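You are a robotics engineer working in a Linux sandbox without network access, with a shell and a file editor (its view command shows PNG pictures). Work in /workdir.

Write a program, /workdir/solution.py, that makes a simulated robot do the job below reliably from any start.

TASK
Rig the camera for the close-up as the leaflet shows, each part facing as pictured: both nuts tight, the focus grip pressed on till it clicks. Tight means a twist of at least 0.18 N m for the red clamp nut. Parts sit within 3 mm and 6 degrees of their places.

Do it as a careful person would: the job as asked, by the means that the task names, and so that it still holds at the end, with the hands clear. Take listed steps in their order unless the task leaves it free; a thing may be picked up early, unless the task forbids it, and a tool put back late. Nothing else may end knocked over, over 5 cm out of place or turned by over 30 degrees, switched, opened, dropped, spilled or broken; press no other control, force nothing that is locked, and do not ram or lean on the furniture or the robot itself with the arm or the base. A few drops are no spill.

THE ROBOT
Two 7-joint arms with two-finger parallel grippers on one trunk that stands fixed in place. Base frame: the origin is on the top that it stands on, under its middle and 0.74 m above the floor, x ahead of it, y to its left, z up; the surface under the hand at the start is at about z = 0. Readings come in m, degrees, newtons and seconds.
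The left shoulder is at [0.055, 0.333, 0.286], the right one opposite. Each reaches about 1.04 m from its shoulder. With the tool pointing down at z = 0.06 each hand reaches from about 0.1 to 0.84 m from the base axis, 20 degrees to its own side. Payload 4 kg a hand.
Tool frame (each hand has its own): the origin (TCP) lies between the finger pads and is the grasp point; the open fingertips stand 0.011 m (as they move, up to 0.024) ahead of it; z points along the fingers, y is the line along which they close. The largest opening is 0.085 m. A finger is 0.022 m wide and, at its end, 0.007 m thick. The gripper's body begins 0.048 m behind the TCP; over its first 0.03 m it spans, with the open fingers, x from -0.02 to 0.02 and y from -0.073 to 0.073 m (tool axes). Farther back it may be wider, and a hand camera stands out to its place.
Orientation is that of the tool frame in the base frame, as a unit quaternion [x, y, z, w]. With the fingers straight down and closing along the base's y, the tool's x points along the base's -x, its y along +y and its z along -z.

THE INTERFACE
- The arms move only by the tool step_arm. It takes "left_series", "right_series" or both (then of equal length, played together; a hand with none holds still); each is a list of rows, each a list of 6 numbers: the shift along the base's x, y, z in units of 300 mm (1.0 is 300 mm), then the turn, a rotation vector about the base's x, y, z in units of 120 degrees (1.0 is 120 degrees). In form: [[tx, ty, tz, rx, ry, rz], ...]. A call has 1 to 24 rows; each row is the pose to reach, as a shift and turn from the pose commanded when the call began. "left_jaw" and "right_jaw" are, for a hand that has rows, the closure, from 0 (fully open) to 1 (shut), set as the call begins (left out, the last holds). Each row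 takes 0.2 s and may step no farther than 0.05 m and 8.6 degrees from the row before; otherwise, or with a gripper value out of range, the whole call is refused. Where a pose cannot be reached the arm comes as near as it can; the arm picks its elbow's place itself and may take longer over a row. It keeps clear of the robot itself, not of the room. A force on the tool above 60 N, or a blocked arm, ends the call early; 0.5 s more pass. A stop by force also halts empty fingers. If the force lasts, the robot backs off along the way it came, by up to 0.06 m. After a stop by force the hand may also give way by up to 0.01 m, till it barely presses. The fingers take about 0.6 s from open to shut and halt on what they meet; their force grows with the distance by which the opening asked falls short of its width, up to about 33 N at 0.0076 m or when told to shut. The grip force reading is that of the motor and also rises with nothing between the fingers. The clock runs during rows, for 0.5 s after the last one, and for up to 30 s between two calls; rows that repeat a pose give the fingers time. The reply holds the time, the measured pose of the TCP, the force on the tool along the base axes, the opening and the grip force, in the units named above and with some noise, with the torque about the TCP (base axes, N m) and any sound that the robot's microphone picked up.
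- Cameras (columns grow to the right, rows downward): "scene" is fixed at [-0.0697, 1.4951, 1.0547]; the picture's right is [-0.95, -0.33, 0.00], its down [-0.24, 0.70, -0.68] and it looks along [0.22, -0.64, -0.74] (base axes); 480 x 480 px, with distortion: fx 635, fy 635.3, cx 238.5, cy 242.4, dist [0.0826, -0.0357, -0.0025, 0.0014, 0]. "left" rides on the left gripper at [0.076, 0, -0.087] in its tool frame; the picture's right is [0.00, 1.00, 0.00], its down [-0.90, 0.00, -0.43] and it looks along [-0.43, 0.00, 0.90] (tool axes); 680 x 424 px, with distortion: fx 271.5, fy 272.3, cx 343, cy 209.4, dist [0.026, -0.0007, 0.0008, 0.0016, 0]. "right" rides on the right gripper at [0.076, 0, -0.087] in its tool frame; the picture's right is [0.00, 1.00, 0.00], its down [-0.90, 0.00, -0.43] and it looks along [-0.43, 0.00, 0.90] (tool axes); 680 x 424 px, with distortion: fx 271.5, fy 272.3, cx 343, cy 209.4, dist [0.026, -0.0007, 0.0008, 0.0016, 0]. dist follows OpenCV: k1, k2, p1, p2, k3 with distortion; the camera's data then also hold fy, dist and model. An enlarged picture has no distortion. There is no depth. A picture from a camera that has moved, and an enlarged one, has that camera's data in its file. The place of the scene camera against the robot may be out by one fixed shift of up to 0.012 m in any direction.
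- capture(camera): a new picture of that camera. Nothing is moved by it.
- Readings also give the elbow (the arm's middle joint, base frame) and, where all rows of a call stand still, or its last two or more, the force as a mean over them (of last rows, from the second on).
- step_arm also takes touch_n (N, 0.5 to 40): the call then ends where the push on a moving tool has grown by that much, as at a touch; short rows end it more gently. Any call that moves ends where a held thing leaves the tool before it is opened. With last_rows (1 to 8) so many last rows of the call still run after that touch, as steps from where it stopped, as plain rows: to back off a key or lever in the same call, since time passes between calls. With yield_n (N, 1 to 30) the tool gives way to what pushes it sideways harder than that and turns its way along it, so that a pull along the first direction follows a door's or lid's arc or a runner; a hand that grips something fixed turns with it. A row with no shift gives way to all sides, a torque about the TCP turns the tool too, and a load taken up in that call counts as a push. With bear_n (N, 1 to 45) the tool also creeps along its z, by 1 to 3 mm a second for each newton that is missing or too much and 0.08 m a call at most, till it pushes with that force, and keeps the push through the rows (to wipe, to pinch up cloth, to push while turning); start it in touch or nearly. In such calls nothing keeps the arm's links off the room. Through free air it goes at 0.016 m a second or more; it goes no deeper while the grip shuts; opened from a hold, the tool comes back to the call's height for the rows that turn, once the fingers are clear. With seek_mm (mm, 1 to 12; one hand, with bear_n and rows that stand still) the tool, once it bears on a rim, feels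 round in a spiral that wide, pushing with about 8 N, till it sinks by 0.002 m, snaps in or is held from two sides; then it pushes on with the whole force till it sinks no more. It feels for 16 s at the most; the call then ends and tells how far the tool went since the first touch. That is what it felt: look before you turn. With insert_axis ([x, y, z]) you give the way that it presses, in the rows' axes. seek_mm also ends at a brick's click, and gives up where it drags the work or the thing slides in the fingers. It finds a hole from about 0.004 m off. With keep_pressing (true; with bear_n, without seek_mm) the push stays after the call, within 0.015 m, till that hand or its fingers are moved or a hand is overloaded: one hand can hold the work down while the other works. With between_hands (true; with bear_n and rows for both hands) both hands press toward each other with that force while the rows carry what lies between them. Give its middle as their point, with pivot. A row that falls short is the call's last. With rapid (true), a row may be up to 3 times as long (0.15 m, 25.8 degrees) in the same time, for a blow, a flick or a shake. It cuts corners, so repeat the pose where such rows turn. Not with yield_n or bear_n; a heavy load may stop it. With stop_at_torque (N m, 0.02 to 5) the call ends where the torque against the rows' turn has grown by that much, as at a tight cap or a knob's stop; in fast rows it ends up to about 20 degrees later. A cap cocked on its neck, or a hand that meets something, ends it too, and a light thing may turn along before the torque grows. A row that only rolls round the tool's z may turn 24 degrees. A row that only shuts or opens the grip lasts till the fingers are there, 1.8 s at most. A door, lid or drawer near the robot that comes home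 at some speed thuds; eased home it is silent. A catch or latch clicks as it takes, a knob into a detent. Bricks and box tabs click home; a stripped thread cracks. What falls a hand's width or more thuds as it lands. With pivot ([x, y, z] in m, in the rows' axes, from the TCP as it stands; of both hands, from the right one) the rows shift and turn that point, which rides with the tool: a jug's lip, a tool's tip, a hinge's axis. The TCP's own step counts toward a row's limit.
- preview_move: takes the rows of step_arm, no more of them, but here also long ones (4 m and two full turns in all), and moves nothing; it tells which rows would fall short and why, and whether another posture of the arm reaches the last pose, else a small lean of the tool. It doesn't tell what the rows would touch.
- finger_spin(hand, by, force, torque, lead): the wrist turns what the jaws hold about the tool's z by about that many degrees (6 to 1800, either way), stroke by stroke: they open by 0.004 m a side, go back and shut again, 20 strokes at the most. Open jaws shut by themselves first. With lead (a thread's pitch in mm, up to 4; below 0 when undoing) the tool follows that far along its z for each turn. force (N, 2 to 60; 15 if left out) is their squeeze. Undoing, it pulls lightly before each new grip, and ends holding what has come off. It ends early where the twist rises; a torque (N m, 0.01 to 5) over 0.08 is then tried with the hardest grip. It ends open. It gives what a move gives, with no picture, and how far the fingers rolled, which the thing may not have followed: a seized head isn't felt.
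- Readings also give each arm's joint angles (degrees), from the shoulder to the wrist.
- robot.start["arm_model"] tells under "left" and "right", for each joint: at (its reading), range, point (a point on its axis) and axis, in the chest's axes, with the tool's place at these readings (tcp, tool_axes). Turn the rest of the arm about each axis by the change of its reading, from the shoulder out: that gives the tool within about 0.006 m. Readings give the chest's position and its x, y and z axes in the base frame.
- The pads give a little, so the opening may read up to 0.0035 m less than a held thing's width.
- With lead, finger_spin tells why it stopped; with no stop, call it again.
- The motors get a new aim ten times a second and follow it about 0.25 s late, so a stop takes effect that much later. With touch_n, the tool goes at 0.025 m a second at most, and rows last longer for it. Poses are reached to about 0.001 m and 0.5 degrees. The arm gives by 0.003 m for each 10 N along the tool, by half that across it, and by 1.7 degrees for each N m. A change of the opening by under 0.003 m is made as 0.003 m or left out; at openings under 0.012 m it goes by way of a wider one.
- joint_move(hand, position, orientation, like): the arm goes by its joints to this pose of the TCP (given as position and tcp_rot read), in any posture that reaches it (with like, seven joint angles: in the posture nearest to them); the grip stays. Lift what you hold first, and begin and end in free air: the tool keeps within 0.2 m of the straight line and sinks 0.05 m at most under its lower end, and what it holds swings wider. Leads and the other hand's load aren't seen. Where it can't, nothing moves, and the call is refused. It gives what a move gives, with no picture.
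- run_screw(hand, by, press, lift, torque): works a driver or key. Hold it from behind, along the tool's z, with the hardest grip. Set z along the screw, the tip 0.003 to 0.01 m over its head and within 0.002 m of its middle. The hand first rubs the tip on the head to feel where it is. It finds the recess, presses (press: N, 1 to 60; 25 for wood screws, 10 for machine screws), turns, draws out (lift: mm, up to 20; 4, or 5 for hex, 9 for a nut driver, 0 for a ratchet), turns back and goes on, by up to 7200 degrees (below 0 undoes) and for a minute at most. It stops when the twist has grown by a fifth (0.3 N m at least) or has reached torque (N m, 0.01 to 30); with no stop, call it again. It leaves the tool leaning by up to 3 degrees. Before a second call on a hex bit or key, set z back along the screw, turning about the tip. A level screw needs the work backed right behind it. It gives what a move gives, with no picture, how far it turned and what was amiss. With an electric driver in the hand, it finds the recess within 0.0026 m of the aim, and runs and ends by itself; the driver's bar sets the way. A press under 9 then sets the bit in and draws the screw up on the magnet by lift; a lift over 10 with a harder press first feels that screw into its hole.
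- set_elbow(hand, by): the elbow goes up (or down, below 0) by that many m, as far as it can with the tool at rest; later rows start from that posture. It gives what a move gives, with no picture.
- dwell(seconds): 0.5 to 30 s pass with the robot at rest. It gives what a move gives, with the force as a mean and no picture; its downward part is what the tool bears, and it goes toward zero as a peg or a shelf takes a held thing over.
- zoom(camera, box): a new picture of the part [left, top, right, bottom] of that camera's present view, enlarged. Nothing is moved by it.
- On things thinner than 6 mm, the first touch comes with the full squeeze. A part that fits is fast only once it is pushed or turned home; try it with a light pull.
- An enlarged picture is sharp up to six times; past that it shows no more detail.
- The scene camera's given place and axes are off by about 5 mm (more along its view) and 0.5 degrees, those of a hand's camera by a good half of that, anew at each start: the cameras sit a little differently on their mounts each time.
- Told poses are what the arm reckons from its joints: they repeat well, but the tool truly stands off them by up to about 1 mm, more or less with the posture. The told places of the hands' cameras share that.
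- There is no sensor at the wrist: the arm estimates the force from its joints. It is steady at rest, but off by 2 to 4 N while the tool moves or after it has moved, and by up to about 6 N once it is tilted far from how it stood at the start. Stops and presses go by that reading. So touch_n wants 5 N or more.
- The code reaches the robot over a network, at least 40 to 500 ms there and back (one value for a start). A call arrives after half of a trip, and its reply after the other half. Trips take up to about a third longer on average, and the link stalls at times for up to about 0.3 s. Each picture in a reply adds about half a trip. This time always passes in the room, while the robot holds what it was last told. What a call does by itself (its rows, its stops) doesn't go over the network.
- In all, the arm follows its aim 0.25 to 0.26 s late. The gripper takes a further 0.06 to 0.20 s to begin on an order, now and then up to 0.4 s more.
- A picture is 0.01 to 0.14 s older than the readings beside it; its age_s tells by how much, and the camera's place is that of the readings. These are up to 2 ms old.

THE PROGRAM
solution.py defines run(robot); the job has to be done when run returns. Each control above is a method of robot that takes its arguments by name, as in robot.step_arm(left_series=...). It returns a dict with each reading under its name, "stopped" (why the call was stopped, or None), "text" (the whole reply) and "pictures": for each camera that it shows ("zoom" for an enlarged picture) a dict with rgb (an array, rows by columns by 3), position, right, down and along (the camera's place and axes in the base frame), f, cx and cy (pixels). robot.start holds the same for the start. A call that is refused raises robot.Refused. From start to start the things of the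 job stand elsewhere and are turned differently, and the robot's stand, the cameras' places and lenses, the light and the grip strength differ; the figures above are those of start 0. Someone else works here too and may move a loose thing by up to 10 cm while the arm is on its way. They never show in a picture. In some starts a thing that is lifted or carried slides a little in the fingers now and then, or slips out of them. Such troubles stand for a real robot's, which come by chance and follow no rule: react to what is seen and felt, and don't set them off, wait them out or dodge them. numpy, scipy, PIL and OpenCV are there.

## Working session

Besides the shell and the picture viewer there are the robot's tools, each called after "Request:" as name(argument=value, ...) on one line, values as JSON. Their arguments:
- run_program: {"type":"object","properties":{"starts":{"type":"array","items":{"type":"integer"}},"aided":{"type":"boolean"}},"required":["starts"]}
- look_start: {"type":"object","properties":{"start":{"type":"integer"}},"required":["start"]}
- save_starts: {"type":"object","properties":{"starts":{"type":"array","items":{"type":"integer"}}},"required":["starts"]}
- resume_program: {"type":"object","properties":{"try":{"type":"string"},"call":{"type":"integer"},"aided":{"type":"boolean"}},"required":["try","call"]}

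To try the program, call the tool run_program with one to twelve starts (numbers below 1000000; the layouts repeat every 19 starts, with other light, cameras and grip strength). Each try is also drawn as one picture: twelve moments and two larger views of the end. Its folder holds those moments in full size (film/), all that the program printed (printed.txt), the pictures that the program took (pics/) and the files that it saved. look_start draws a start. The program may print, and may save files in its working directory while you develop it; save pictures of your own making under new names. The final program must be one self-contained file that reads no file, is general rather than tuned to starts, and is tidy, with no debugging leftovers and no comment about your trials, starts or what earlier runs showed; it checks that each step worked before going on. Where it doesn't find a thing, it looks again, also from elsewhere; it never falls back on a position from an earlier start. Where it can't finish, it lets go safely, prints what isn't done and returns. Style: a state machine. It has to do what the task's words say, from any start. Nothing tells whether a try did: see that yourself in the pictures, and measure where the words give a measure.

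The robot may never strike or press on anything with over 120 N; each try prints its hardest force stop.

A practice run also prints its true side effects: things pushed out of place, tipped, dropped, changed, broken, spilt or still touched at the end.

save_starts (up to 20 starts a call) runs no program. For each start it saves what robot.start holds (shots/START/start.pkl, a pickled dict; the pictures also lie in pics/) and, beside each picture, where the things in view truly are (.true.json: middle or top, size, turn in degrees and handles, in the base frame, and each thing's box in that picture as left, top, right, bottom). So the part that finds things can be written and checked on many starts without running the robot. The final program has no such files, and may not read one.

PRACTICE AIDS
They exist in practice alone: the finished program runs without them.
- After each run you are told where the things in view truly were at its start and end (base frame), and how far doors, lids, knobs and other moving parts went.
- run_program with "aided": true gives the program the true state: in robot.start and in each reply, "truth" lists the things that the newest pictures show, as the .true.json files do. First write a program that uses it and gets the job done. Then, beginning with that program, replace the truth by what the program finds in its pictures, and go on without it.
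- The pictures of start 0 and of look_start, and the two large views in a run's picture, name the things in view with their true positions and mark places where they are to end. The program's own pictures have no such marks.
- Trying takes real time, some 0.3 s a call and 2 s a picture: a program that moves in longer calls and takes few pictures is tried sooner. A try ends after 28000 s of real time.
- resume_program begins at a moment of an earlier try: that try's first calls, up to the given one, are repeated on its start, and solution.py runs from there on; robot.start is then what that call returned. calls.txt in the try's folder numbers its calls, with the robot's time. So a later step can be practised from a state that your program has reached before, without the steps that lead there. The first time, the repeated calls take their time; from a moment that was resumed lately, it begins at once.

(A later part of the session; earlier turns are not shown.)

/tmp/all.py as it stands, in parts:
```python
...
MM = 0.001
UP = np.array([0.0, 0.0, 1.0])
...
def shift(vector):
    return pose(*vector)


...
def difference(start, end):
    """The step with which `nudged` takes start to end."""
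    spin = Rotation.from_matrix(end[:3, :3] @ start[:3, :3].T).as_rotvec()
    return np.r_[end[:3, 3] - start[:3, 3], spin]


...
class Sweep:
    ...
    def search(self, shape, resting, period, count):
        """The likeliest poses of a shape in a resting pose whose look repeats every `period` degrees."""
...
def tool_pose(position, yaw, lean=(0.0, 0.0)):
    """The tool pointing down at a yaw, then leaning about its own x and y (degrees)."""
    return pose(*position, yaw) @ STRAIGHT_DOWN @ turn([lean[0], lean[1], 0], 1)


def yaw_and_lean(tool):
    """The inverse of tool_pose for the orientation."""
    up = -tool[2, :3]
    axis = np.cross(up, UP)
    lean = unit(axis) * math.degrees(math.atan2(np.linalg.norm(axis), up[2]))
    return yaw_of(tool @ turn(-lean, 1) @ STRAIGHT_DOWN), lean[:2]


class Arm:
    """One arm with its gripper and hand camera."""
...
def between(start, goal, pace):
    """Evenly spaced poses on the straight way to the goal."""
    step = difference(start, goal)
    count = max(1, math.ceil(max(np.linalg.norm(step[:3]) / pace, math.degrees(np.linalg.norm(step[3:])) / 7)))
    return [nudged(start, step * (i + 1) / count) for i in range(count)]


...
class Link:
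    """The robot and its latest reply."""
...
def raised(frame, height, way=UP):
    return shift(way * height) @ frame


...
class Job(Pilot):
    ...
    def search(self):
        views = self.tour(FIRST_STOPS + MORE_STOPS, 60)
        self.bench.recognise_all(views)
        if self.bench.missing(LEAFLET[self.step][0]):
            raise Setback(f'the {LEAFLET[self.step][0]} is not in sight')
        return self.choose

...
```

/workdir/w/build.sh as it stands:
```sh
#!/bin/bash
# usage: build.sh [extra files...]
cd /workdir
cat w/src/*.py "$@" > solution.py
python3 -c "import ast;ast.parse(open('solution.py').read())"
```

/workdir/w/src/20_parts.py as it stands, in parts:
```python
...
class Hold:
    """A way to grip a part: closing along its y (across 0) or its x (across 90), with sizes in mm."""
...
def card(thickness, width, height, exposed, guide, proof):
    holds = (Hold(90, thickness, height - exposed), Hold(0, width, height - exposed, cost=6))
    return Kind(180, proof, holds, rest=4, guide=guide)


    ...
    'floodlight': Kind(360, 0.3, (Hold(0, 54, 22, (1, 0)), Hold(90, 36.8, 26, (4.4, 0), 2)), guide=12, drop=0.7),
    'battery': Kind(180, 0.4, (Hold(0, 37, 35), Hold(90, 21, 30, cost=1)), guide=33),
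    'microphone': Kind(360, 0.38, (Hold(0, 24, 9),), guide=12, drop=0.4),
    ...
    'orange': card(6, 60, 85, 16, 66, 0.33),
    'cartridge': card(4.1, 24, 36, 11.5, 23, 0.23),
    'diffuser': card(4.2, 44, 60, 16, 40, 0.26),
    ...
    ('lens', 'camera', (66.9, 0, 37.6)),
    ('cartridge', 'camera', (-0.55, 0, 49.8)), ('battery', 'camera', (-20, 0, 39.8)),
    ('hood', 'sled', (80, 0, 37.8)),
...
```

View /workdir/w/a.png

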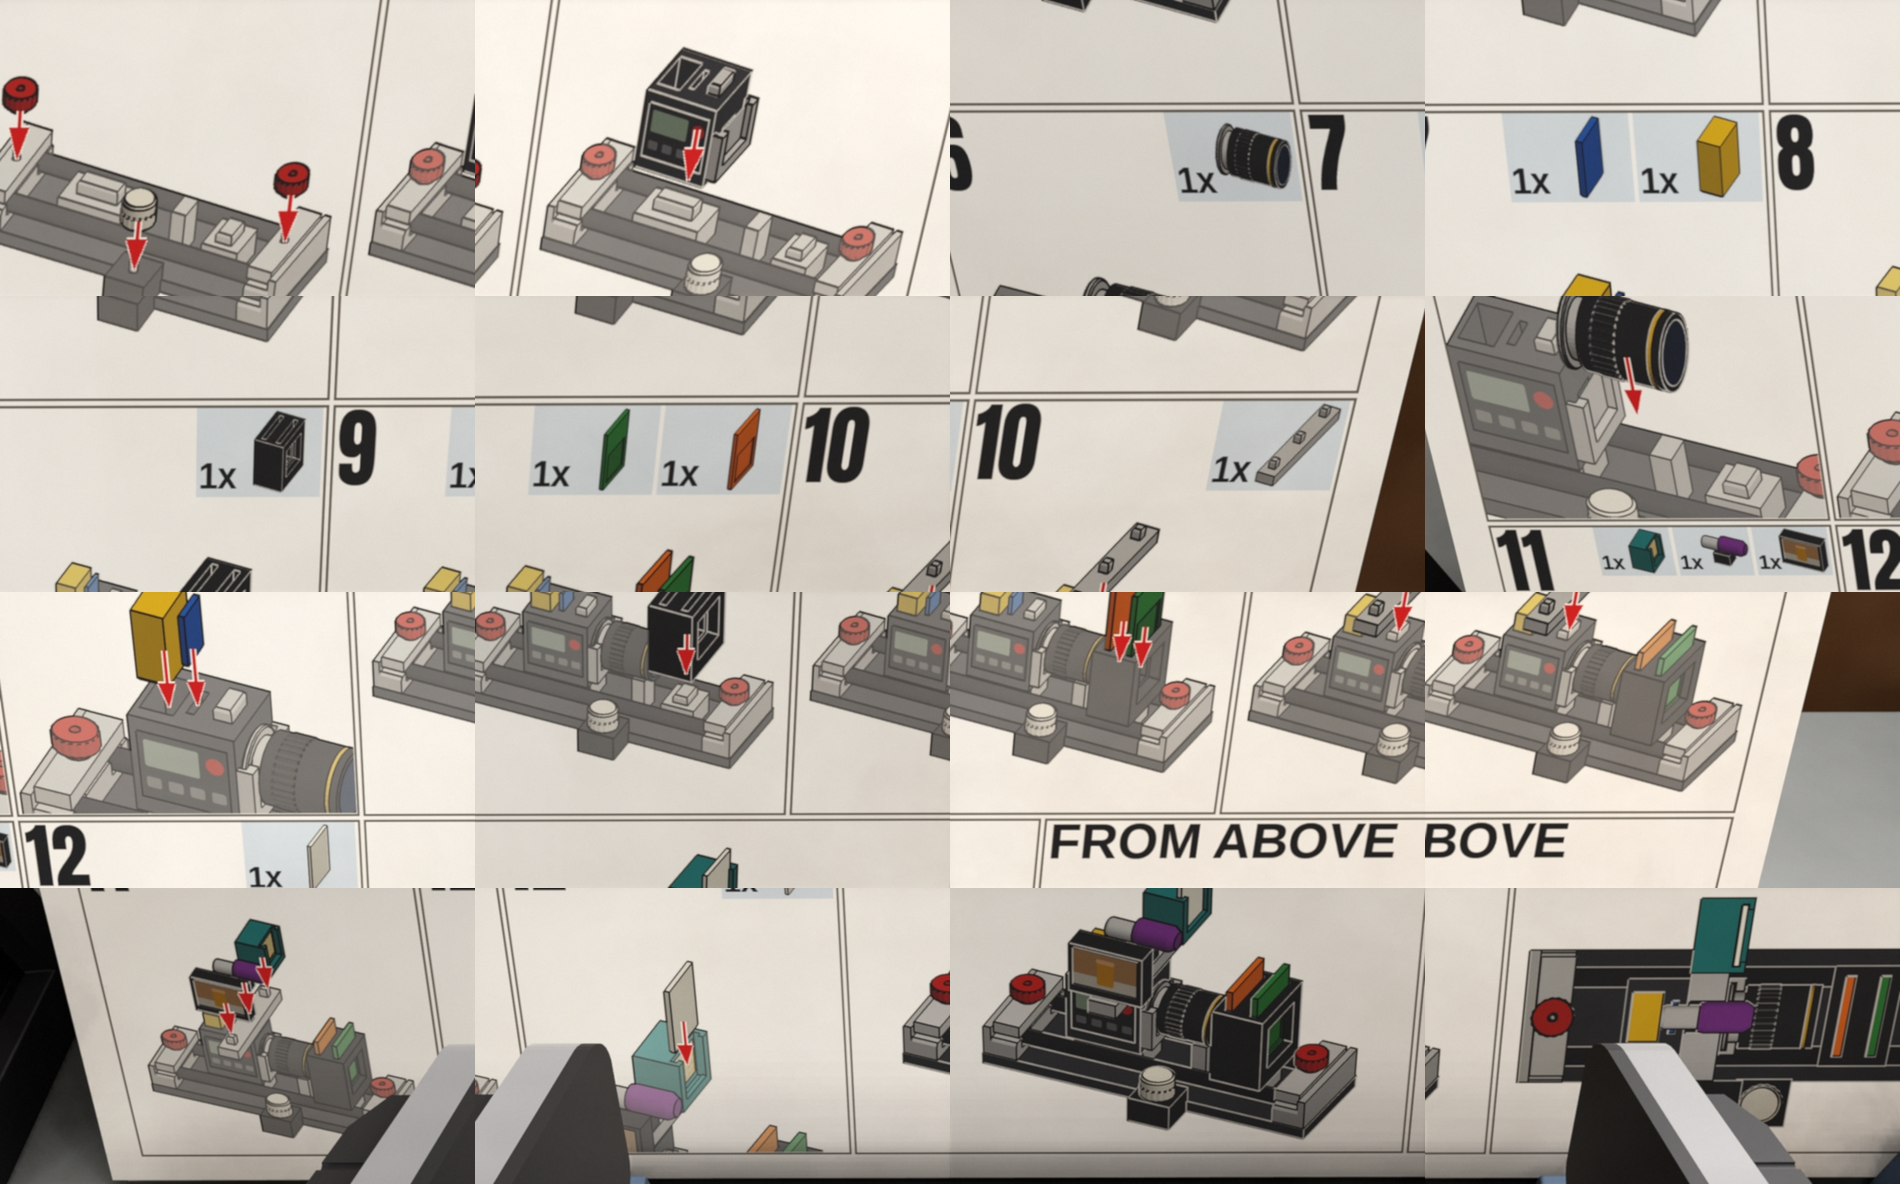

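```bash
cd /workdir; python3 - <<'EOF'
import cv2,numpy as np
a=cv2.imread('runs/004_start9/pics/017_zoom.png'); b=cv2.imread('runs/004_start9/pics/018_zoom.png'); c=cv2.imread('runs/004_start9/pics/011_zoom.png')
print(a.shape)
A=cv2.resize(a[0:212,500:680],None,fx=4,fy=4,interpolation=cv2.INTER_CUBIC); B=cv2.resize(b[0:212,0:260],None,fx=4,fy=4,interpolation=cv2.INTER_CUBIC)
cv2.imwrite('w/a.png',np.hstack([A,B]))
EOF
ls runs/004_start9/pics | tail -22 | grep png; ls runs | head -30
```

```text
(423, 680, 3)
015_zoom.png
016_zoom.png
017_zoom.png
018_zoom.png
019_zoom.png
020_zoom.png
021_zoom.png
022_zoom.png
023_zoom.png
025_zoom.png
026_zoom.png
002_start9
003_start9
004_start9
005_start9
006_start0
006_start16
007_start0
008_start0
009_start0
010_start0
011_start0
012_start0
013_start0
013_start1
013_start10
013_start11
013_start2
013_start3
013_start4
013_start5
013_start6
013_start7
013_start8
013_start9
014_start12
014_start13
014_start14
014_start15
014_start16
014_start17
```

View /workdir/w/a.png

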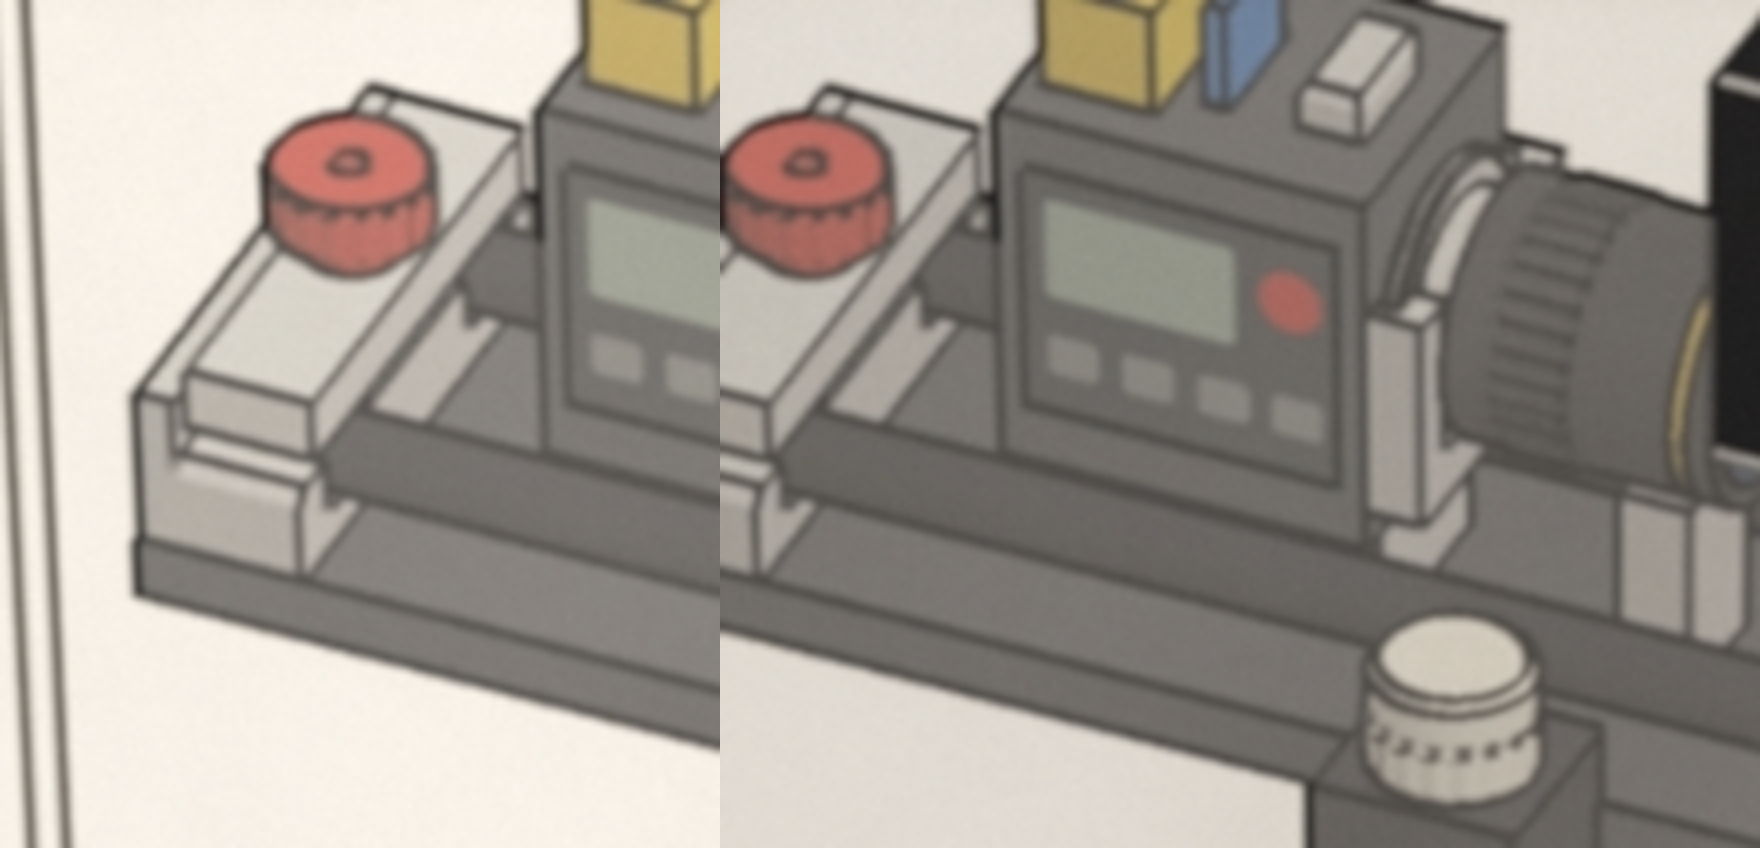

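```bash
cd /workdir; python3 - <<'EOF'
p='/workdir/w/src/20_parts.py'; s=open(p).read()
s=s.replace("(-0.55, 0, 49.8)","(-0.55, 0, 55.8)").replace("('battery', 'camera', (-20, 0, 39.8))","('battery', 'camera', (-20, 0, 41.8))")
s=s.replace("card(4.1, 24, 36, 11.5, 23, 0.23)","card(4.1, 24, 36, 15, 17, 0.23)").replace("Hold(90, 21, 30, cost=1)), guide=33","Hold(90, 21, 30, cost=1)), guide=31")
open(p,'w').write(s)
EOF
cat > /tmp/e1.py <<'EOF'
import os
np.set_printoptions(precision=2, suppress=True, linewidth=200)
def txt(r): return ' | '.join(l for l in r['text'].split('\n') if not l.startswith(('left_','right_','chest','time_s')) and 'joints allow' not in l)
def tool(r, s):
    f = shift(r[s+'_position']); f[:3,:3] = Rotation.from_quat(r[s+'_tcp_rot']).as_matrix(); return f
def settle_test(robot):
    link = Link(robot); L = Arm(link, 'left'); cmd = L.tool
    def go(poses, **o):
        nonlocal cmd
        rows = [np.r_[d[:3]/.3, np.degrees(d[3:])/120].tolist() for d in (difference(cmd, p) for p in poses)]
        r = link.call('step_arm', left_series=rows, **o); cmd = poses[-1]
        e = difference(cmd, L.tool); return np.r_[e[:3]*1e3, np.degrees(e[3:])], np.array(r['left_joint angles'])
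    rng = np.random.default_rng(0)
    print('far', *go(between(cmd, tool_pose((0.3, cmd[1,3]-.1, 0.22), 180), 0.03)))
    for i in range(4): print('hold', *go([cmd]))
    for i in range(2): print('hold3', *go([cmd]*3))
    for d in [(0,.3,0)]*6+[(0,-.3,0)]*6+[(.4,0,0)]*4+[(-.4,0,0)]*4: print('step', d, *go([raised(cmd, MM, np.array(d))]))
    for i in range(6): print('down', *go(between(cmd, raised(cmd, -.0045), .0015)))
    for i in range(4): print('downT', *go(between(cmd, raised(cmd, -.0045), .0015), touch_n=8))
    for i in range(8):
        d = rng.normal(size=3)*(.02 if i%2==0 else .002); print('rand', d*1e3, *go(between(cmd, raised(cmd, 1, d), .02))); print('  hold', *go([cmd]*2))
def nut_test(robot):
    r = robot.start; s = 'right'
    def call(rows, **o):
        nonlocal r
        r = robot.step_arm(right_series=rows, **o)
        print(f"t={r['time_s']} n={len(rows)} {o} p={np.array(r['right_position'])*1e3} F={r['right_wrist_force']} T={r['right_wrist_torque']} w={r['right_grip_width']} q={r['right_joint angles']} {txt(r)[:150]}", flush=True)
        return r['stopped']
    def roll(deg, step=22.5, **o):
        n = math.ceil(abs(deg)/step); return call([[0,0,0,0,0,-deg*(i+1)/n/120] for i in range(n)], **o)
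    dz = lambda mm, **o: call([[0,0,mm/300,0,0,0]], **o)
    dz(-1.5); stop = roll(120, stop_at_torque=.12)
    for k in range(8):
        if stop: break
        dz(0, right_jaw=.55); roll(-250); dz(-1.0, right_jaw=1); stop = roll(250, stop_at_torque=.12)
        robot.zoom(camera='right', box=[240,170,440,295])
    dz(0, right_jaw=.55); roll(-90); dz(0, right_jaw=1)
    for k in range(14):
        roll(4, 2)
        robot.zoom(camera='right', box=[280,190,400,265])
    dz(0, right_jaw=.55)
    r = robot.finger_spin(hand='right', by=90, torque=.3, lead=1.5); print(r['right_position'], r['right_wrist_torque'], txt(r))
    robot.zoom(camera='right', box=[240,170,440,295])
def run(robot):
    if os.getcwd().endswith('start3'): settle_test(robot)
    else: nut_test(robot)
EOF
w/build.sh /tmp/e1.py
```

```text
(no output)
```

Request:
run_program(starts=[3])

```text
start 3: the program crashed; ended at 0 s after 1 calls; force stops 0; side effects: none; picture: runs/016_start3/film.png
truly, at the start (base frame, m): camera sled middle [0.352, 0.36, 0.032], turned -90.0 degrees; carbon rod middle [0.453, 0.36, 0.013], turned -90.0 degrees; rod clamp middle [0.322, 0.549, 0.006], turned -97.0 degrees; carbon rod middle [0.498, 0.36, 0.013], turned -90.0 degrees; rod clamp middle [0.407, 0.135, 0.006], turned -158.0 degrees; film camera middle [0.112, 0.53, 0.041], turned -126.0 degrees; macro lens middle [0.219, 0.42, 0.025], turned -55.0 degrees; filter hood middle [0.597, 0.655, 0.039], turned -136.0 degrees; orange lens filter middle [0.485, 0.16, 0.047], turned -90.0 degrees; green lens filter middle [0.485, 0.12, 0.047], turned -90.0 degrees; memory cartridge middle [0.485, 0.04, 0.022], turned -90.0 degrees; camera battery middle [0.205, 0.593, 0.025], turned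 28.0 degrees; accessory bar middle [0.203, 0.279, 0.013], turned 16.0 degrees; little monitor middle [0.138, 0.027, 0.026], turned 113.0 degrees; camera microphone middle [0.25, 0.034, 0.021], turned 148.0 degrees; camera floodlight middle [0.271, 0.136, 0.023], turned -103.0 degrees
truly, at the end (base frame, m): camera sled middle [0.352, 0.36, 0.032], turned -90.0 degrees; carbon rod middle [0.453, 0.36, 0.013], turned -90.0 degrees; rod clamp middle [0.322, 0.549, 0.006], turned -97.0 degrees; carbon rod middle [0.498, 0.36, 0.013], turned -90.0 degrees; rod clamp middle [0.407, 0.135, 0.006], turned -158.0 degrees; film camera middle [0.112, 0.53, 0.041], turned -126.0 degrees; macro lens middle [0.219, 0.42, 0.025], turned -55.0 degrees; filter hood middle [0.597, 0.655, 0.039], turned -136.0 degrees; orange lens filter middle [0.485, 0.16, 0.047], turned -90.0 degrees; green lens filter middle [0.485, 0.12, 0.047], turned -90.0 degrees; memory cartridge middle [0.485, 0.04, 0.022], turned -90.0 degrees; camera battery middle [0.205, 0.593, 0.025], turned 28.0 degrees; accessory bar middle [0.203, 0.279, 0.013], turned 16.0 degrees; little monitor middle [0.138, 0.027, 0.026], turned 113.0 degrees; camera microphone middle [0.25, 0.034, 0.021], turned 148.0 degrees; camera floodlight middle [0.271, 0.136, 0.023], turned -103.0 degrees
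Traceback (most recent call last):
  File "solution.py", line 1744, in run
    if os.getcwd().endswith('start3'): settle_test(robot)
                                       ~~~~~~~~~~~^^^^^^^
  File "solution.py", line 1713, in settle_test
    print('far', *go(between(cmd, tool_pose((0.3, cmd[1,3]-.1, 0.22), 180), 0.03)))
                  ~~^^^^^^^^^^^^^^^^^^^^^^^^^^^^^^^^^^^^^^^^^^^^^^^^^^^^^^^^^^^^^^
  File "solution.py", line 1710, in go
    r = link.call('step_arm', left_series=rows, **o); cmd = poses[-1]
  File "solution.py", line 1111, in call
    raise Setback(f'{name} was refused: {refusal}') from None
<run_path>.Setback: step_arm was refused: the rows must be a list of 1 to 24 entries
```

Request:
resume_program(try="015_start9", call=188)

```text
start 9: the program ran to its end; ended at 372 s after 36 calls; force stops 0; side effects: none; picture: runs/017_start9/film.png
truly, at the start (base frame, m): camera sled middle [0.343, 0.071, 0.032], turned -88.0 degrees; carbon rod middle [0.453, 0.06, 0.013], turned -90.0 degrees; rod clamp middle [0.174, -0.058, 0.006], turned -162.0 degrees; carbon rod middle [0.498, 0.06, 0.013], turned -90.0 degrees; rod clamp middle [0.3, -0.281, 0.006], turned 155.0 degrees; film camera middle [0.132, 0.198, 0.041], turned -48.0 degrees; macro lens middle [0.335, 0.393, 0.025], turned -150.0 degrees; filter hood middle [0.549, 0.329, 0.039], turned 97.0 degrees; orange lens filter middle [0.485, -0.14, 0.047], turned -90.0 degrees; green lens filter middle [0.485, -0.18, 0.047], turned -90.0 degrees; memory cartridge middle [0.485, -0.26, 0.022], turned -90.0 degrees; camera battery middle [0.443, 0.288, 0.025], turned 150.0 degrees; accessory bar middle [0.307, -0.161, 0.013], turned -83.0 degrees; little monitor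 middle [0.196, 0.055, 0.026], turned -129.0 degrees; camera microphone middle [0.093, -0.102, 0.021], turned -118.0 degrees; camera floodlight middle [0.395, -0.309, 0.023], turned -101.0 degrees
truly, at the end (base frame, m): camera sled middle [0.343, 0.071, 0.032], turned -88.0 degrees; carbon rod middle [0.39, 0.073, 0.03], turned 92.0 degrees; rod clamp middle [0.355, 0.206, 0.043], turned -88.0 degrees; carbon rod middle [0.33, 0.07, 0.03], turned 92.0 degrees; film camera middle [0.132, 0.198, 0.041], turned -48.0 degrees; macro lens middle [0.335, 0.393, 0.025], turned -150.0 degrees; filter hood middle [0.549, 0.329, 0.039], turned 97.0 degrees; orange lens filter middle [0.485, -0.14, 0.047], turned -90.0 degrees; green lens filter middle [0.485, -0.18, 0.047], turned -90.0 degrees; memory cartridge middle [0.485, -0.26, 0.022], turned -90.0 degrees; camera battery middle [0.443, 0.288, 0.025], turned 150.0 degrees; accessory bar middle [0.307, -0.161, 0.013], turned -83.0 degrees; little monitor middle [0.196, 0.055, 0.026], turned -129.0 degrees; camera microphone middle [0.093, -0.102, 0.021], turned -118.0 degrees; camera floodlight middle [0.395, -0.309, 0.023], turned -101.0 degrees; white diffuser middle [0.485, -0.22, 0.034], turned -90.0 degrees
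205.1  86.3] F=[0.0, 0.1, 0.6] T=[0.06, 0.01, -0.01] w=0.0384 q=[81.6, 57.9, 46.5, 67.7, -41.4, 70.1, -36.3] 
t=340.6 n=4 {} p=[354.5 204.7  86.3] F=[1.1, 0.2, -0.8] T=[0.11, 0.3, 0.03] w=0.0384 q=[51.9, 54.5, -19.5, 64.2, 16.9, 64.5, 18.4] 
t=341.7 n=1 {'right_jaw': 1} p=[355.4 205.6  86.9] F=[2.6, 0.4, -1.4] T=[0.1, 0.12, -0.01] w=0.0297 q=[52.1, 54.5, -19.4, 64.1, 17.0, 64.5, 18.5] 
t=342.9 n=2 {} p=[355.5 205.6  86.9] F=[3.3, -0.4, -2.3] T=[0.27, 0.09, -0.03] w=0.0297 q=[52.5, 54.3, -18.4, 64.3, 16.2, 64.2, 14.9] 
t=344.3 n=2 {} p=[355.6 205.5  86.9] F=[3.1, 0.1, -1.2] T=[0.16, -0.11, -0.09] w=0.0297 q=[52.8, 54.1, -17.6, 64.4, 15.4, 63.9, 11.6] 
t=345.7 n=2 {} p=[355.7 205.5  86.9] F=[4.4, 1.3, -1.0] T=[0.16, 0.11, -0.05] w=0.0297 q=[53.3, 53.8, -16.5, 64.7, 14.5, 63.5, 7.9] 
t=347.2 n=2 {} p=[355.8 205.4  87. ] F=[2.4, 1.6, -0.9] T=[0.02, -0.24, -0.09] w=0.0297 q=[53.5, 53.6, -15.7, 64.9, 13.5, 63.1, 4.4] 
t=348.6 n=2 {} p=[355.9 205.5  87. ] F=[3.7, 2.4, -1.2] T=[0.02, -0.04, -0.06] w=0.0297 q=[54.0, 53.8, -14.7, 64.4, 12.7, 63.7, 1.0] 
t=350.1 n=2 {} p=[355.9 205.4  87. ] F=[4.0, 0.9, -0.5] T=[0.11, -0.02, 0.06] w=0.0297 q=[54.5, 53.5, -13.7, 64.8, 11.9, 63.2, -2.4] 
t=351.5 n=2 {} p=[355.8 205.3  86.8] F=[2.8, -0.7, -0.6] T=[0.32, -0.21, -0.05] w=0.0297 q=[54.9, 53.3, -12.8, 65.0, 11.1, 62.9, -5.9] 
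t=353.0 n=2 {} p=[355.9 205.2  86.8] F=[3.3, 1.7, -1.1] T=[-0.17, -0.16, -0.1] w=0.0297 q=[55.2, 53.1, -11.9, 65.2, 10.2, 62.5, -9.3] 
t=354.4 n=2 {} p=[356.  205.2  86.8] F=[3.0, 0.6, -1.1] T=[-0.1, -0.32, -0.12] w=0.0297 q=[55.6, 53.1, -10.9, 65.0, 9.2, 62.7, -12.9] 
t=355.9 n=2 {} p=[356.1 205.1  86.9] F=[2.6, 0.6, -2.1] T=[-0.09, -0.35, 0.05] w=0.0297 q=[56.0, 53.0, -10.0, 65.1, 8.4, 62.5, -16.3] 
t=357.4 n=2 {} p=[356.1 205.1  86.9] F=[5.1, 1.7, -0.9] T=[-0.09, 0.15, 0.01] w=0.0297 q=[56.5, 52.8, -9.0, 65.2, 7.6, 62.4, -19.7] 
t=358.8 n=2 {} p=[356.1 205.   86.9] F=[2.4, 0.1, -1.1] T=[0.06, -0.21, 0.03] w=0.0297 q=[57.0, 52.7, -8.0, 65.4, 6.7, 62.1, -23.4] 
t=360.3 n=2 {} p=[356.2 204.9  86.9] F=[2.8, 1.5, -1.7] T=[0.01, -0.09, -0.03] w=0.0297 q=[57.3, 52.5, -7.1, 65.8, 5.8, 61.7, -26.7] 
t=361.8 n=2 {} p=[356.2 204.8  86.9] F=[4.8, -0.1, -0.9] T=[0.25, -0.17, 0.0] w=0.0297 q=[57.8, 52.3, -6.1, 66.1, 5.0, 61.4, -30.2] 
t=363.6 n=1 {'right_jaw': 0.55} p=[356.  204.8  86.8] F=[0.0, -0.3, -0.7] T=[0.24, -0.04, -0.04] w=0.0384 q=[57.8, 52.3, -6.1, 66.1, 5.0, 61.4, -30.1] 
[0.3554, 0.2034, 0.0868] [-0.08, 0.04, -0.04] fingers rolled: 90.0 | strokes: 2
```

```bash
cd /workdir; head -8 runs/017_start9/printed.txt | cut -c1-330; wc -l solution.py; ls w/src
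```

```text
t=335.7 n=1 {} p=[354.6 202.8  85.9] F=[-0.8, -1.3, 2.1] T=[0.12, -0.1, -0.04] w=0.0297 q=[62.3, 52.0, 3.1, 66.4, -3.0, 61.6, 3.0] 
t=337.5 n=6 {'stop_at_torque': 0.12} p=[353.6 205.2  86.6] F=[0.1, 0.1, 3.0] T=[0.06, -0.02, -0.04] w=0.0297 q=[81.6, 57.8, 46.5, 67.7, -41.4, 70.1, -36.3] stopped in row 4 (right hand): the torque grew by the amount asked; the commanded pose is now the measured one
t=338.6 n=1 {'right_jaw': 0.55} p=[353.6 205.1  86.3] F=[0.0, 0.1, 0.6] T=[0.06, 0.01, -0.01] w=0.0384 q=[81.6, 57.9, 46.5, 67.7, -41.4, 70.1, -36.3] 
t=340.6 n=4 {} p=[354.5 204.7  86.3] F=[1.1, 0.2, -0.8] T=[0.11, 0.3, 0.03] w=0.0384 q=[51.9, 54.5, -19.5, 64.2, 16.9, 64.5, 18.4] 
t=341.7 n=1 {'right_jaw': 1} p=[355.4 205.6  86.9] F=[2.6, 0.4, -1.4] T=[0.1, 0.12, -0.01] w=0.0297 q=[52.1, 54.5, -19.4, 64.1, 17.0, 64.5, 18.5] 
t=342.9 n=2 {} p=[355.5 205.6  86.9] F=[3.3, -0.4, -2.3] T=[0.27, 0.09, -0.03] w=0.0297 q=[52.5, 54.3, -18.4, 64.3, 16.2, 64.2, 14.9] 
t=344.3 n=2 {} p=[355.6 205.5  86.9] F=[3.1, 0.1, -1.2] T=[0.16, -0.11, -0.09] w=0.0297 q=[52.8, 54.1, -17.6, 64.4, 15.4, 63.9, 11.6] 
t=345.7 n=2 {} p=[355.7 205.5  86.9] F=[4.4, 1.3, -1.0] T=[0.16, 0.11, -0.05] w=0.0297 q=[53.3, 53.8, -16.5, 64.7, 14.5, 63.5, 7.9] 
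1745 solution.py
10_geometry.py
20_parts.py
30_vision.py
40_bench.py
50_arm.py
60_planner.py
70_pilot.py
80_job.py
```

```bash
cd /workdir; python3 - <<'EOF'
s=open('/tmp/e1.py').read()
s=s.replace("tool_pose((0.3, cmd[1,3]-.1, 0.22), 180), 0.03)","tool_pose((0.33, cmd[1,3]-.1, 0.22), yaw_and_lean(cmd)[0]), 0.04)")
a=s.index("def nut_test"); b=s.index("def run(")
s=s[:a]+'''def nut_test(robot):
    r = robot.start
    def show(n): print(f"{n} t={r['time_s']} p={np.array(r['right_position'])*1e3} F={r['right_wrist_force']} T={r['right_wrist_torque']} w={r['right_grip_width']} q={r['right_joint angles']} {txt(r)[:300]}", flush=True)
    home = raised(tool(r, 'right'), -0.0081)
    r = robot.step_arm(right_series=[[0]*6], right_jaw=.53)
    for k in range(6):
        now = tool(r, 'right')
        r = robot.step_arm(right_series=[np.r_[d[:3]/.3, np.degrees(d[3:])/120].tolist() for d in (difference(now, p) for p in between(now, home, .01))][:24]); show('home')
        robot.zoom(camera='right', box=[240,170,440,295])
        r = robot.finger_spin(hand='right', by=720 if k<3 else 90, torque=(.25,.25,.25,.25,.35,.5)[k], lead=1.5); show('spin')
'''+s[b:]
open('/tmp/e1.py','w').write(s)
EOF
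w/build.sh /tmp/e1.py
```

```text
(no output)
```

Request:
resume_program(try="015_start9", call=188)

```text
start 9: the program ran to its end; ended at 420 s after 19 calls; force stops 0; side effects: closeup nut0 is still touched; picture: runs/018_start9/film.png
truly, at the start (base frame, m): camera sled middle [0.343, 0.071, 0.032], turned -88.0 degrees; carbon rod middle [0.453, 0.06, 0.013], turned -90.0 degrees; rod clamp middle [0.174, -0.058, 0.006], turned -162.0 degrees; carbon rod middle [0.498, 0.06, 0.013], turned -90.0 degrees; rod clamp middle [0.3, -0.281, 0.006], turned 155.0 degrees; film camera middle [0.132, 0.198, 0.041], turned -48.0 degrees; macro lens middle [0.335, 0.393, 0.025], turned -150.0 degrees; filter hood middle [0.549, 0.329, 0.039], turned 97.0 degrees; orange lens filter middle [0.485, -0.14, 0.047], turned -90.0 degrees; green lens filter middle [0.485, -0.18, 0.047], turned -90.0 degrees; memory cartridge middle [0.485, -0.26, 0.022], turned -90.0 degrees; camera battery middle [0.443, 0.288, 0.025], turned 150.0 degrees; accessory bar middle [0.307, -0.161, 0.013], turned -83.0 degrees; little monitor middle [0.196, 0.055, 0.026], turned -129.0 degrees; camera microphone middle [0.093, -0.102, 0.021], turned -118.0 degrees; camera floodlight middle [0.395, -0.309, 0.023], turned -101.0 degrees
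truly, at the end (base frame, m): camera sled middle [0.354, 0.076, 0.032], turned -92.0 degrees; carbon rod middle [0.401, 0.074, 0.03], turned 88.0 degrees; rod clamp middle [0.377, 0.211, 0.043], turned -92.0 degrees; carbon rod middle [0.341, 0.076, 0.03], turned 88.0 degrees; rod clamp middle [0.366, -0.058, 0.043], turned -92.0 degrees; film camera middle [0.132, 0.198, 0.041], turned -48.0 degrees; macro lens middle [0.335, 0.393, 0.025], turned -150.0 degrees; filter hood middle [0.549, 0.329, 0.039], turned 97.0 degrees; orange lens filter middle [0.485, -0.14, 0.047], turned -90.0 degrees; green lens filter middle [0.485, -0.18, 0.047], turned -90.0 degrees; memory cartridge middle [0.485, -0.26, 0.022], turned -90.0 degrees; camera battery middle [0.443, 0.288, 0.025], turned 150.0 degrees; accessory bar middle [0.307, -0.161, 0.013], turned -83.0 degrees; little monitor middle [0.196, 0.055, 0.026], turned -129.0 degrees; camera microphone middle [0.093, -0.102, 0.021], turned -118.0 degrees; camera floodlight middle [0.395, -0.309, 0.023], turned -101.0 degrees
home t=336.8 p=[354.4 202.7  78.2] F=[0.2, -1.3, 0.3] T=[0.15, 0.04, -0.01] w=0.0403 q=[62.3, 52.5, 3.0, 66.8, -3.0, 60.7, 3.0] 
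spin t=386.6 p=[355.4 205.1  80.5] F=[-0.5, 0.4, -0.2] T=[0.05, -0.05, -0.24] w=0.044 q=[76.2, 55.0, 32.6, 67.5, -29.0, 64.7, -161.1] fingers rolled: 720.0 | strokes: 5
home t=389.0 p=[355.2 205.2  79.2] F=[-1.3, 1.3, -0.9] T=[-0.23, -0.17, -0.15] w=0.044 q=[91.2, 80.6, 95.5, 67.8, -82.9, 98.0, -175.6] right hand out of reach, approached as far as the arm can: row 6 (row 6: joint 7 at its end (1 is at the shoulder); short by 0.0 m and 6.0 degrees)
spin t=405.0 p=[347.8 206.1  75.3] F=[-1.5, -0.2, 1.1] T=[-0.01, -0.24, -0.02] w=0.0 q=[89.2, 67.3, 69.2, 68.8, -61.5, 80.4, -0.2] fingers rolled: 0.0 | strokes: 0 | stopped: the grip shut on nothing
home t=407.0 p=[351.  200.4  76.1] F=[-7.9, -5.5, -0.6] T=[-0.11, 0.02, -0.02] w=0.0 q=[87.5, 64.8, 63.9, 69.2, -56.8, 77.6, 34.0] 
spin t=409.5 p=[350.8 200.3  77.4] F=[-1.4, 0.5, -1.2] T=[-0.27, -0.17, 0.01] w=0.0 q=[87.6, 64.5, 63.9, 69.6, -56.7, 77.3, 34.2] fingers rolled: 0.0 | strokes: 0 | stopped: the jaws are shut, and hold nothing
home t=410.5 p=[351.1 200.4  77.5] F=[-6.7, -4.4, 0.9] T=[-0.34, -0.08, -0.08] w=0.0 q=[87.6, 64.6, 63.9, 69.1, -56.4, 77.6, 33.6] 
spin t=413.1 p=[351.6 199.5  78. ] F=[-0.5, 0.6, -1.3] T=[-0.34, 0.0, -0.06] w=0.0 q=[87.8, 64.4, 64.0, 69.7, -56.4, 77.0, 34.0] fingers rolled: 0.0 | strokes: 0 | stopped: the jaws are shut, and hold nothing
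home t=414.0 p=[351.5 200.3  78.1] F=[-7.0, -7.5, 2.4] T=[-0.13, -0.2, -0.15] w=0.0 q=[87.3, 64.7, 63.8, 68.5, -56.1, 78.1, 33.1] 
spin t=416.5 p=[351.4 199.7  79.1] F=[-1.0, -1.5, -1.0] T=[0.06, -0.04, -0.07] w=0.0 q=[87.6, 64.4, 63.8, 69.2, -56.1, 77.4, 33.5] fingers rolled: 0.0 | strokes: 0 | stopped: the jaws are shut, and hold nothing
home t=417.4 p=[351.6 200.   79.1] F=[-6.7, -9.0, 3.0] T=[0.08, 0.03, -0.14] w=0.0 q=[87.3, 64.6, 63.6, 68.5, -55.9, 78.0, 33.1] 
spin t=420.0 p=[351.4 199.7  79. ] F=[-0.6, -2.0, -1.2] T=[0.13, 0.03, -0.03] w=0.0 q=[87.5, 64.3, 63.6, 69.2, -55.9, 77.3, 33.5] fingers rolled: 0.0 | strokes: 0 | stopped: the jaws are shut, and hold nothing
```

Request:
run_program(starts=[3])

```text
start 3: the program ran to its end; ended at 60 s after 53 calls; force stops 0; side effects: none; picture: runs/019_start3/film.png
truly, at the start (base frame, m): camera sled middle [0.352, 0.36, 0.032], turned -90.0 degrees; carbon rod middle [0.453, 0.36, 0.013], turned -90.0 degrees; rod clamp middle [0.322, 0.549, 0.006], turned -97.0 degrees; carbon rod middle [0.498, 0.36, 0.013], turned -90.0 degrees; rod clamp middle [0.407, 0.135, 0.006], turned -158.0 degrees; film camera middle [0.112, 0.53, 0.041], turned -126.0 degrees; macro lens middle [0.219, 0.42, 0.025], turned -55.0 degrees; filter hood middle [0.597, 0.655, 0.039], turned -136.0 degrees; orange lens filter middle [0.485, 0.16, 0.047], turned -90.0 degrees; green lens filter middle [0.485, 0.12, 0.047], turned -90.0 degrees; memory cartridge middle [0.485, 0.04, 0.022], turned -90.0 degrees; camera battery middle [0.205, 0.593, 0.025], turned 28.0 degrees; accessory bar middle [0.203, 0.279, 0.013], turned 16.0 degrees; little monitor middle [0.138, 0.027, 0.026], turned 113.0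 degrees; camera microphone middle [0.25, 0.034, 0.021], turned 148.0 degrees; camera floodlight middle [0.271, 0.136, 0.023], turned -103.0 degrees
truly, at the end (base frame, m): camera sled middle [0.352, 0.36, 0.032], turned -90.0 degrees; carbon rod middle [0.453, 0.36, 0.013], turned -90.0 degrees; rod clamp middle [0.322, 0.549, 0.006], turned -97.0 degrees; carbon rod middle [0.498, 0.36, 0.013], turned -90.0 degrees; rod clamp middle [0.407, 0.135, 0.006], turned -158.0 degrees; film camera middle [0.112, 0.53, 0.041], turned -126.0 degrees; macro lens middle [0.219, 0.42, 0.025], turned -55.0 degrees; filter hood middle [0.597, 0.655, 0.039], turned -136.0 degrees; orange lens filter middle [0.485, 0.16, 0.047], turned -90.0 degrees; green lens filter middle [0.485, 0.12, 0.047], turned -90.0 degrees; memory cartridge middle [0.485, 0.04, 0.022], turned -90.0 degrees; camera battery middle [0.205, 0.593, 0.025], turned 28.0 degrees; accessory bar middle [0.203, 0.279, 0.013], turned 16.0 degrees; little monitor middle [0.138, 0.027, 0.026], turned 113.0 degrees; camera microphone middle [0.25, 0.034, 0.021], turned 148.0 degrees; camera floodlight middle [0.271, 0.136, 0.023], turned -103.0 degrees
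41.9]
down [-0.4  -0.6  -0.4  -0.11  0.11 -0.  ] [ -18.1    9.2   18.3  116.4   -3.5   55.1 -141.8]
down [ 0.3 -0.3  0.   0.   0.   0. ] [ -18.1    9.6   18.3  116.8   -3.7   54.2 -141.6]
down [ 0.3   0.    0.   -0.    0.11 -0.  ] [ -18.2   10.    18.3  117.2   -3.9   53.3 -141.4]
down [ 0.4   0.3   0.   -0.    0.11 -0.  ] [ -18.3   10.5   18.3  117.7   -4.1   52.5 -141.2]
down [-0.6  -0.3  -0.6  -0.11  0.11 -0.  ] [ -18.4   10.9   18.3  118.4   -4.3   51.5 -140.9]
downT [ 0.1 -0.1  0.1  0.   0.   0. ] [ -18.5   11.3   18.3  118.7   -4.6   50.7 -140.7]
downT [0.2 0.1 0.  0.  0.  0. ] [ -18.6   11.8   18.3  119.1   -4.9   49.8 -140.4]
downT [0.3 0.  0.  0.  0.  0. ] [ -18.7   12.3   18.3  119.6   -5.1   48.9 -140.2]
downT [ 0.2  -0.7  -0.5  -0.11  0.11 -0.  ] [ -18.7   12.8   18.2  120.1   -5.3   47.9 -140. ]
rand [ 2.51 -2.64 12.81] [-0.21  0.04  0.39  0.    0.   -0.11] [ -17.8   11.3   18.4  118.8   -4.6   50.5 -141.3]
  hold [-0.31  0.14 -0.01  0.    0.    0.  ] [ -17.9   11.4   18.3  118.7   -4.6   50.5 -141.2]
rand [ 0.21 -1.07  0.72] [-0.12 -0.19 -0.73  0.    0.   -0.11] [ -17.7   11.4   18.3  118.8   -4.6   50.5 -141.5]
  hold [-0.12 -0.09 -0.73  0.    0.    0.  ] [ -17.7   11.4   18.3  118.8   -4.6   50.5 -141.5]
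rand [ 26.08  18.94 -14.07] [ 0.5   0.27 -0.16 -0.11  0.11 -0.  ] [ -18.9   16.8   18.2  114.6   -6.8   49.7 -139.3]
  hold [0.3  0.07 0.14 0.   0.   0.  ] [ -18.9   16.7   18.2  114.8   -6.8   49.6 -139.3]
rand [-2.53 -1.25  0.08] [ 0.03 -0.08 -0.34  0.    0.    0.  ] [ -18.9   16.3   18.3  115.3   -6.7   49.4 -139.3]
  hold [ 0.03 -0.18 -0.34  0.    0.    0.  ] [ -18.9   16.3   18.2  115.2   -6.7   49.4 -139.3]
rand [-46.5   -4.38 -24.92] [-1.07 -0.01 -0.02 -0.11 -0.11 -0.  ] [ -21.8   14.4   19.2  124.5   -7.1   42.1 -134.3]
  hold [-0.67 -0.21 -0.12  0.    0.    0.  ] [ -21.7   14.5   19.2  124.4   -7.    42.2 -134.5]
rand [-1.46 -1.09 -0.63] [-0.41 -0.02  0.11  0.    0.   -0.11] [ -21.6   14.3   19.2  124.7   -7.    42.  -134.5]
  hold [-0.41  0.08  0.11  0.    0.    0.  ] [ -21.6   14.3   19.3  124.7   -7.    42.  -134.5]
rand [ 8.23 20.85 -2.57] [-0.54  0.63 -0.12 -0.11  0.11 -0.  ] [ -24.    17.    19.5  121.7   -8.3   42.7 -131.3]
  hold [-0.54  0.23 -0.02  0.    0.    0.  ] [ -23.9   16.9   19.5  121.8   -8.2   42.6 -131.4]
rand [ 2.73 -1.33  0.7 ] [ 0.33  0.46  0.18  0.    0.   -0.11] [ -23.4   16.9   19.5  121.3   -8.2   42.9 -132. ]
  hold [ 0.03  0.46 -0.02  0.    0.    0.  ] [ -23.4   16.9   19.5  121.4   -8.2   42.9 -131.9]
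```

```bash
cd /workdir; head -29 runs/019_start3/printed.txt | cut -c1-150; python3 - <<'EOF'
import re
for r in ('015_start9','015_start1'):
    q=[eval(re.search(r'q=(\[.*?\])',l).group(1)) for l in open(f'runs/{r}/log.txt') if 'step_arm' in l]
    print(r,[int(x[2]) for x in q])
EOF
```

```text
far [-0.4   0.2   0.3   0.   -0.11 -0.11] [ -18.     8.2   18.3  115.4   -3.1   56.8 -142.2]
hold [-0.1  0.5  0.   0.   0.   0. ] [ -18.     8.4   18.3  115.3   -3.1   56.9 -142.1]
hold [-0.1  0.5  0.   0.   0.   0. ] [ -18.     8.3   18.3  115.3   -3.1   56.9 -142.1]
hold [-0.1  0.5  0.   0.   0.   0. ] [ -18.     8.3   18.3  115.3   -3.1   56.9 -142.1]
hold [-0.1  0.5  0.   0.   0.   0. ] [ -18.     8.3   18.3  115.3   -3.1   56.9 -142.1]
hold3 [-0.1  0.5  0.   0.   0.   0. ] [ -18.     8.3   18.3  115.3   -3.1   56.9 -142.1]
hold3 [-0.2  0.5  0.   0.   0.   0. ] [ -18.     8.3   18.3  115.3   -3.1   56.9 -142.1]
step (0, 0.3, 0) [-0.1  0.2  0.   0.   0.   0. ] [ -18.     8.3   18.3  115.3   -3.1   56.9 -142.1]
step (0, 0.3, 0) [-0.1 -0.1  0.   0.   0.   0. ] [ -18.     8.3   18.3  115.3   -3.1   56.9 -142.1]
step (0, 0.3, 0) [-0.2 -0.4  0.   0.   0.   0. ] [ -18.     8.3   18.3  115.3   -3.1   56.9 -142.1]
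step (0, 0.3, 0) [0.1 0.  0.  0.  0.  0. ] [ -18.1    8.5   18.4  115.2   -3.2   56.9 -142. ]
step (0, 0.3, 0) [ 0.1 -0.4  0.   0.   0.   0. ] [ -18.1    8.5   18.4  115.2   -3.2   56.9 -142. ]
step (0, 0.3, 0) [ 0.1 -0.7  0.   0.   0.   0. ] [ -18.1    8.5   18.4  115.2   -3.2   56.9 -142. ]
step (0, -0.3, 0) [ 0.1 -0.4  0.   0.   0.   0. ] [ -18.1    8.5   18.4  115.2   -3.2   56.9 -142. ]
step (0, -0.3, 0) [ 0.1 -0.1  0.   0.   0.   0. ] [ -18.1    8.5   18.4  115.2   -3.2   56.9 -142. ]
step (0, -0.3, 0) [0.1 0.2 0.  0.  0.  0. ] [ -18.1    8.5   18.4  115.2   -3.2   56.9 -142. ]
step (0, -0.3, 0) [-0.4  -0.6   0.    0.    0.   -0.11] [ -18.     8.3   18.3  115.3   -3.1   56.9 -142.2]
step (0, -0.3, 0) [-0.5 -0.2  0.   0.   0.   0. ] [ -18.     8.3   18.4  115.3   -3.1   56.9 -142.1]
step (0, -0.3, 0) [-0.5  0.1  0.   0.   0.   0. ] [ -18.     8.4   18.4  115.3   -3.1   56.9 -142.1]
step (0.4, 0, 0) [ 0.3 -0.1  0.   0.   0.   0. ] [ -17.9    8.4   18.3  115.2   -3.2   56.9 -142.3]
step (0.4, 0, 0) [-0.2 -0.1 -0.1  0.   0.   0. ] [ -17.9    8.4   18.3  115.2   -3.2   56.9 -142.3]
step (0.4, 0, 0) [-0.6 -0.1  0.   0.   0.   0. ] [ -17.9    8.4   18.3  115.2   -3.2   56.9 -142.3]
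step (0.4, 0, 0) [-0.  -0.5 -0.2  0.   0.   0. ] [ -17.8    8.5   18.3  115.1   -3.2   56.9 -142.4]
step (-0.4, 0, 0) [ 0.3 -0.4 -0.2  0.   0.   0. ] [ -17.8    8.5   18.3  115.1   -3.2   56.9 -142.4]
step (-0.4, 0, 0) [-0.4  0.2 -0.1  0.   0.   0. ] [ -17.9    8.4   18.3  115.2   -3.2   56.9 -142.3]
step (-0.4, 0, 0) [ 0.1  0.1 -0.1  0.   0.   0. ] [ -17.9    8.4   18.3  115.2   -3.2   56.9 -142.3]
step (-0.4, 0, 0) [ 0.2   0.2  -0.2   0.    0.   -0.11] [ -17.9    8.4   18.3  115.2   -3.2   56.9 -142.2]
down [-0.2   0.4  -0.2  -0.    0.11 -0.  ] [ -18.1    8.8   18.4  115.8   -3.3   56.  -141.9]
down [-0.4  -0.6  -0.4  -0.11  0.11 -0.  ] [ -18.1    9.2   18.3  116.4   -3.5   55.1 -141.8]
015_start9 [56, 20, -17, 16, 32, 27, 13, 9, -6, 57, -3, -9, -15, -2, -10, -15, 10, 34, 59, 55, 21, 17, 45, 21, 21, 17, 17, 20, 59, 68, 67, 67, 67, 66, 66, 65, 66, 66, 66, 62, 63, 71, 48, 44, 64, 63, 59, 59, 62, 33, 22, 22, 19, 19, 19, 19, 19, 17, 16, 23, 49, 5, 1, 26, 25, 20, 20, 24, 48, 48, 48, 48, 46, 46, 46, 47, 47, 47, 42, 42, 55, 36, 52, 52, 49, 49, 51, 24, -3, -3, -3, -3, -3, -3, -2, -2, -1, -2, -2, -2, -2, 43, 68, 50, 50, 26, 1, -21, -12, 21, 29, 4, 4, 3, 3, 3, 3, 3, 3, 3, 3, 3, 3, 3, 3, 3, 3, -8, -9, 8, 9, 8, 8, 9, -9, -9, -9, -9, -8, -8, -8, -8, -8, -8, 6, 7, -30, -45, -44, -38, -38, -43, -22, -22, -22, -22, -16, -16, -16, -16, -16, -16, -15, -15, -15, -15, -19, 22, 28]
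015_start1 [-88, -114, -30, 3, 22, 13, 1, -2, -16, -112, -111, -17, -20, -26, -11, -40, -43, -19, 4, 30, 22, -6, -12, 13, 26, 26, 22, 22, 25, 11, 11, 11, 11, 11, 11, 11, 11, 11, 11, 11, 11, 11, -7, 13, 0, 0, 8, 8, 0, -4, -4, -4, -4, -4, -4, -4, -4, -4, -2, -2, -2, -2, -3, -10, 20, 19, 18, 18, 19, 23, 23, 23, 23, 23, 23, 21, 21, 21, 20, 21, 21, 21, 21, 22, 22, 22, 22, 22, 22, 21, 22, 21, 22, 21, 21, 21, 21, 21, 21, 21, 21, 21]
```

```bash
cd /workdir; python3 - <<'EOF'
s=open('/tmp/e1.py').read()
s=s.replace("        now = tool(r, 'right')\n","        now = tool(r, 'right'); home = tool_pose(home[:3, 3], yaw_and_lean(now)[0])\n")
open('/tmp/e1.py','w').write(s)
EOF
w/build.sh /tmp/e1.py
```

```text
(no output)
```

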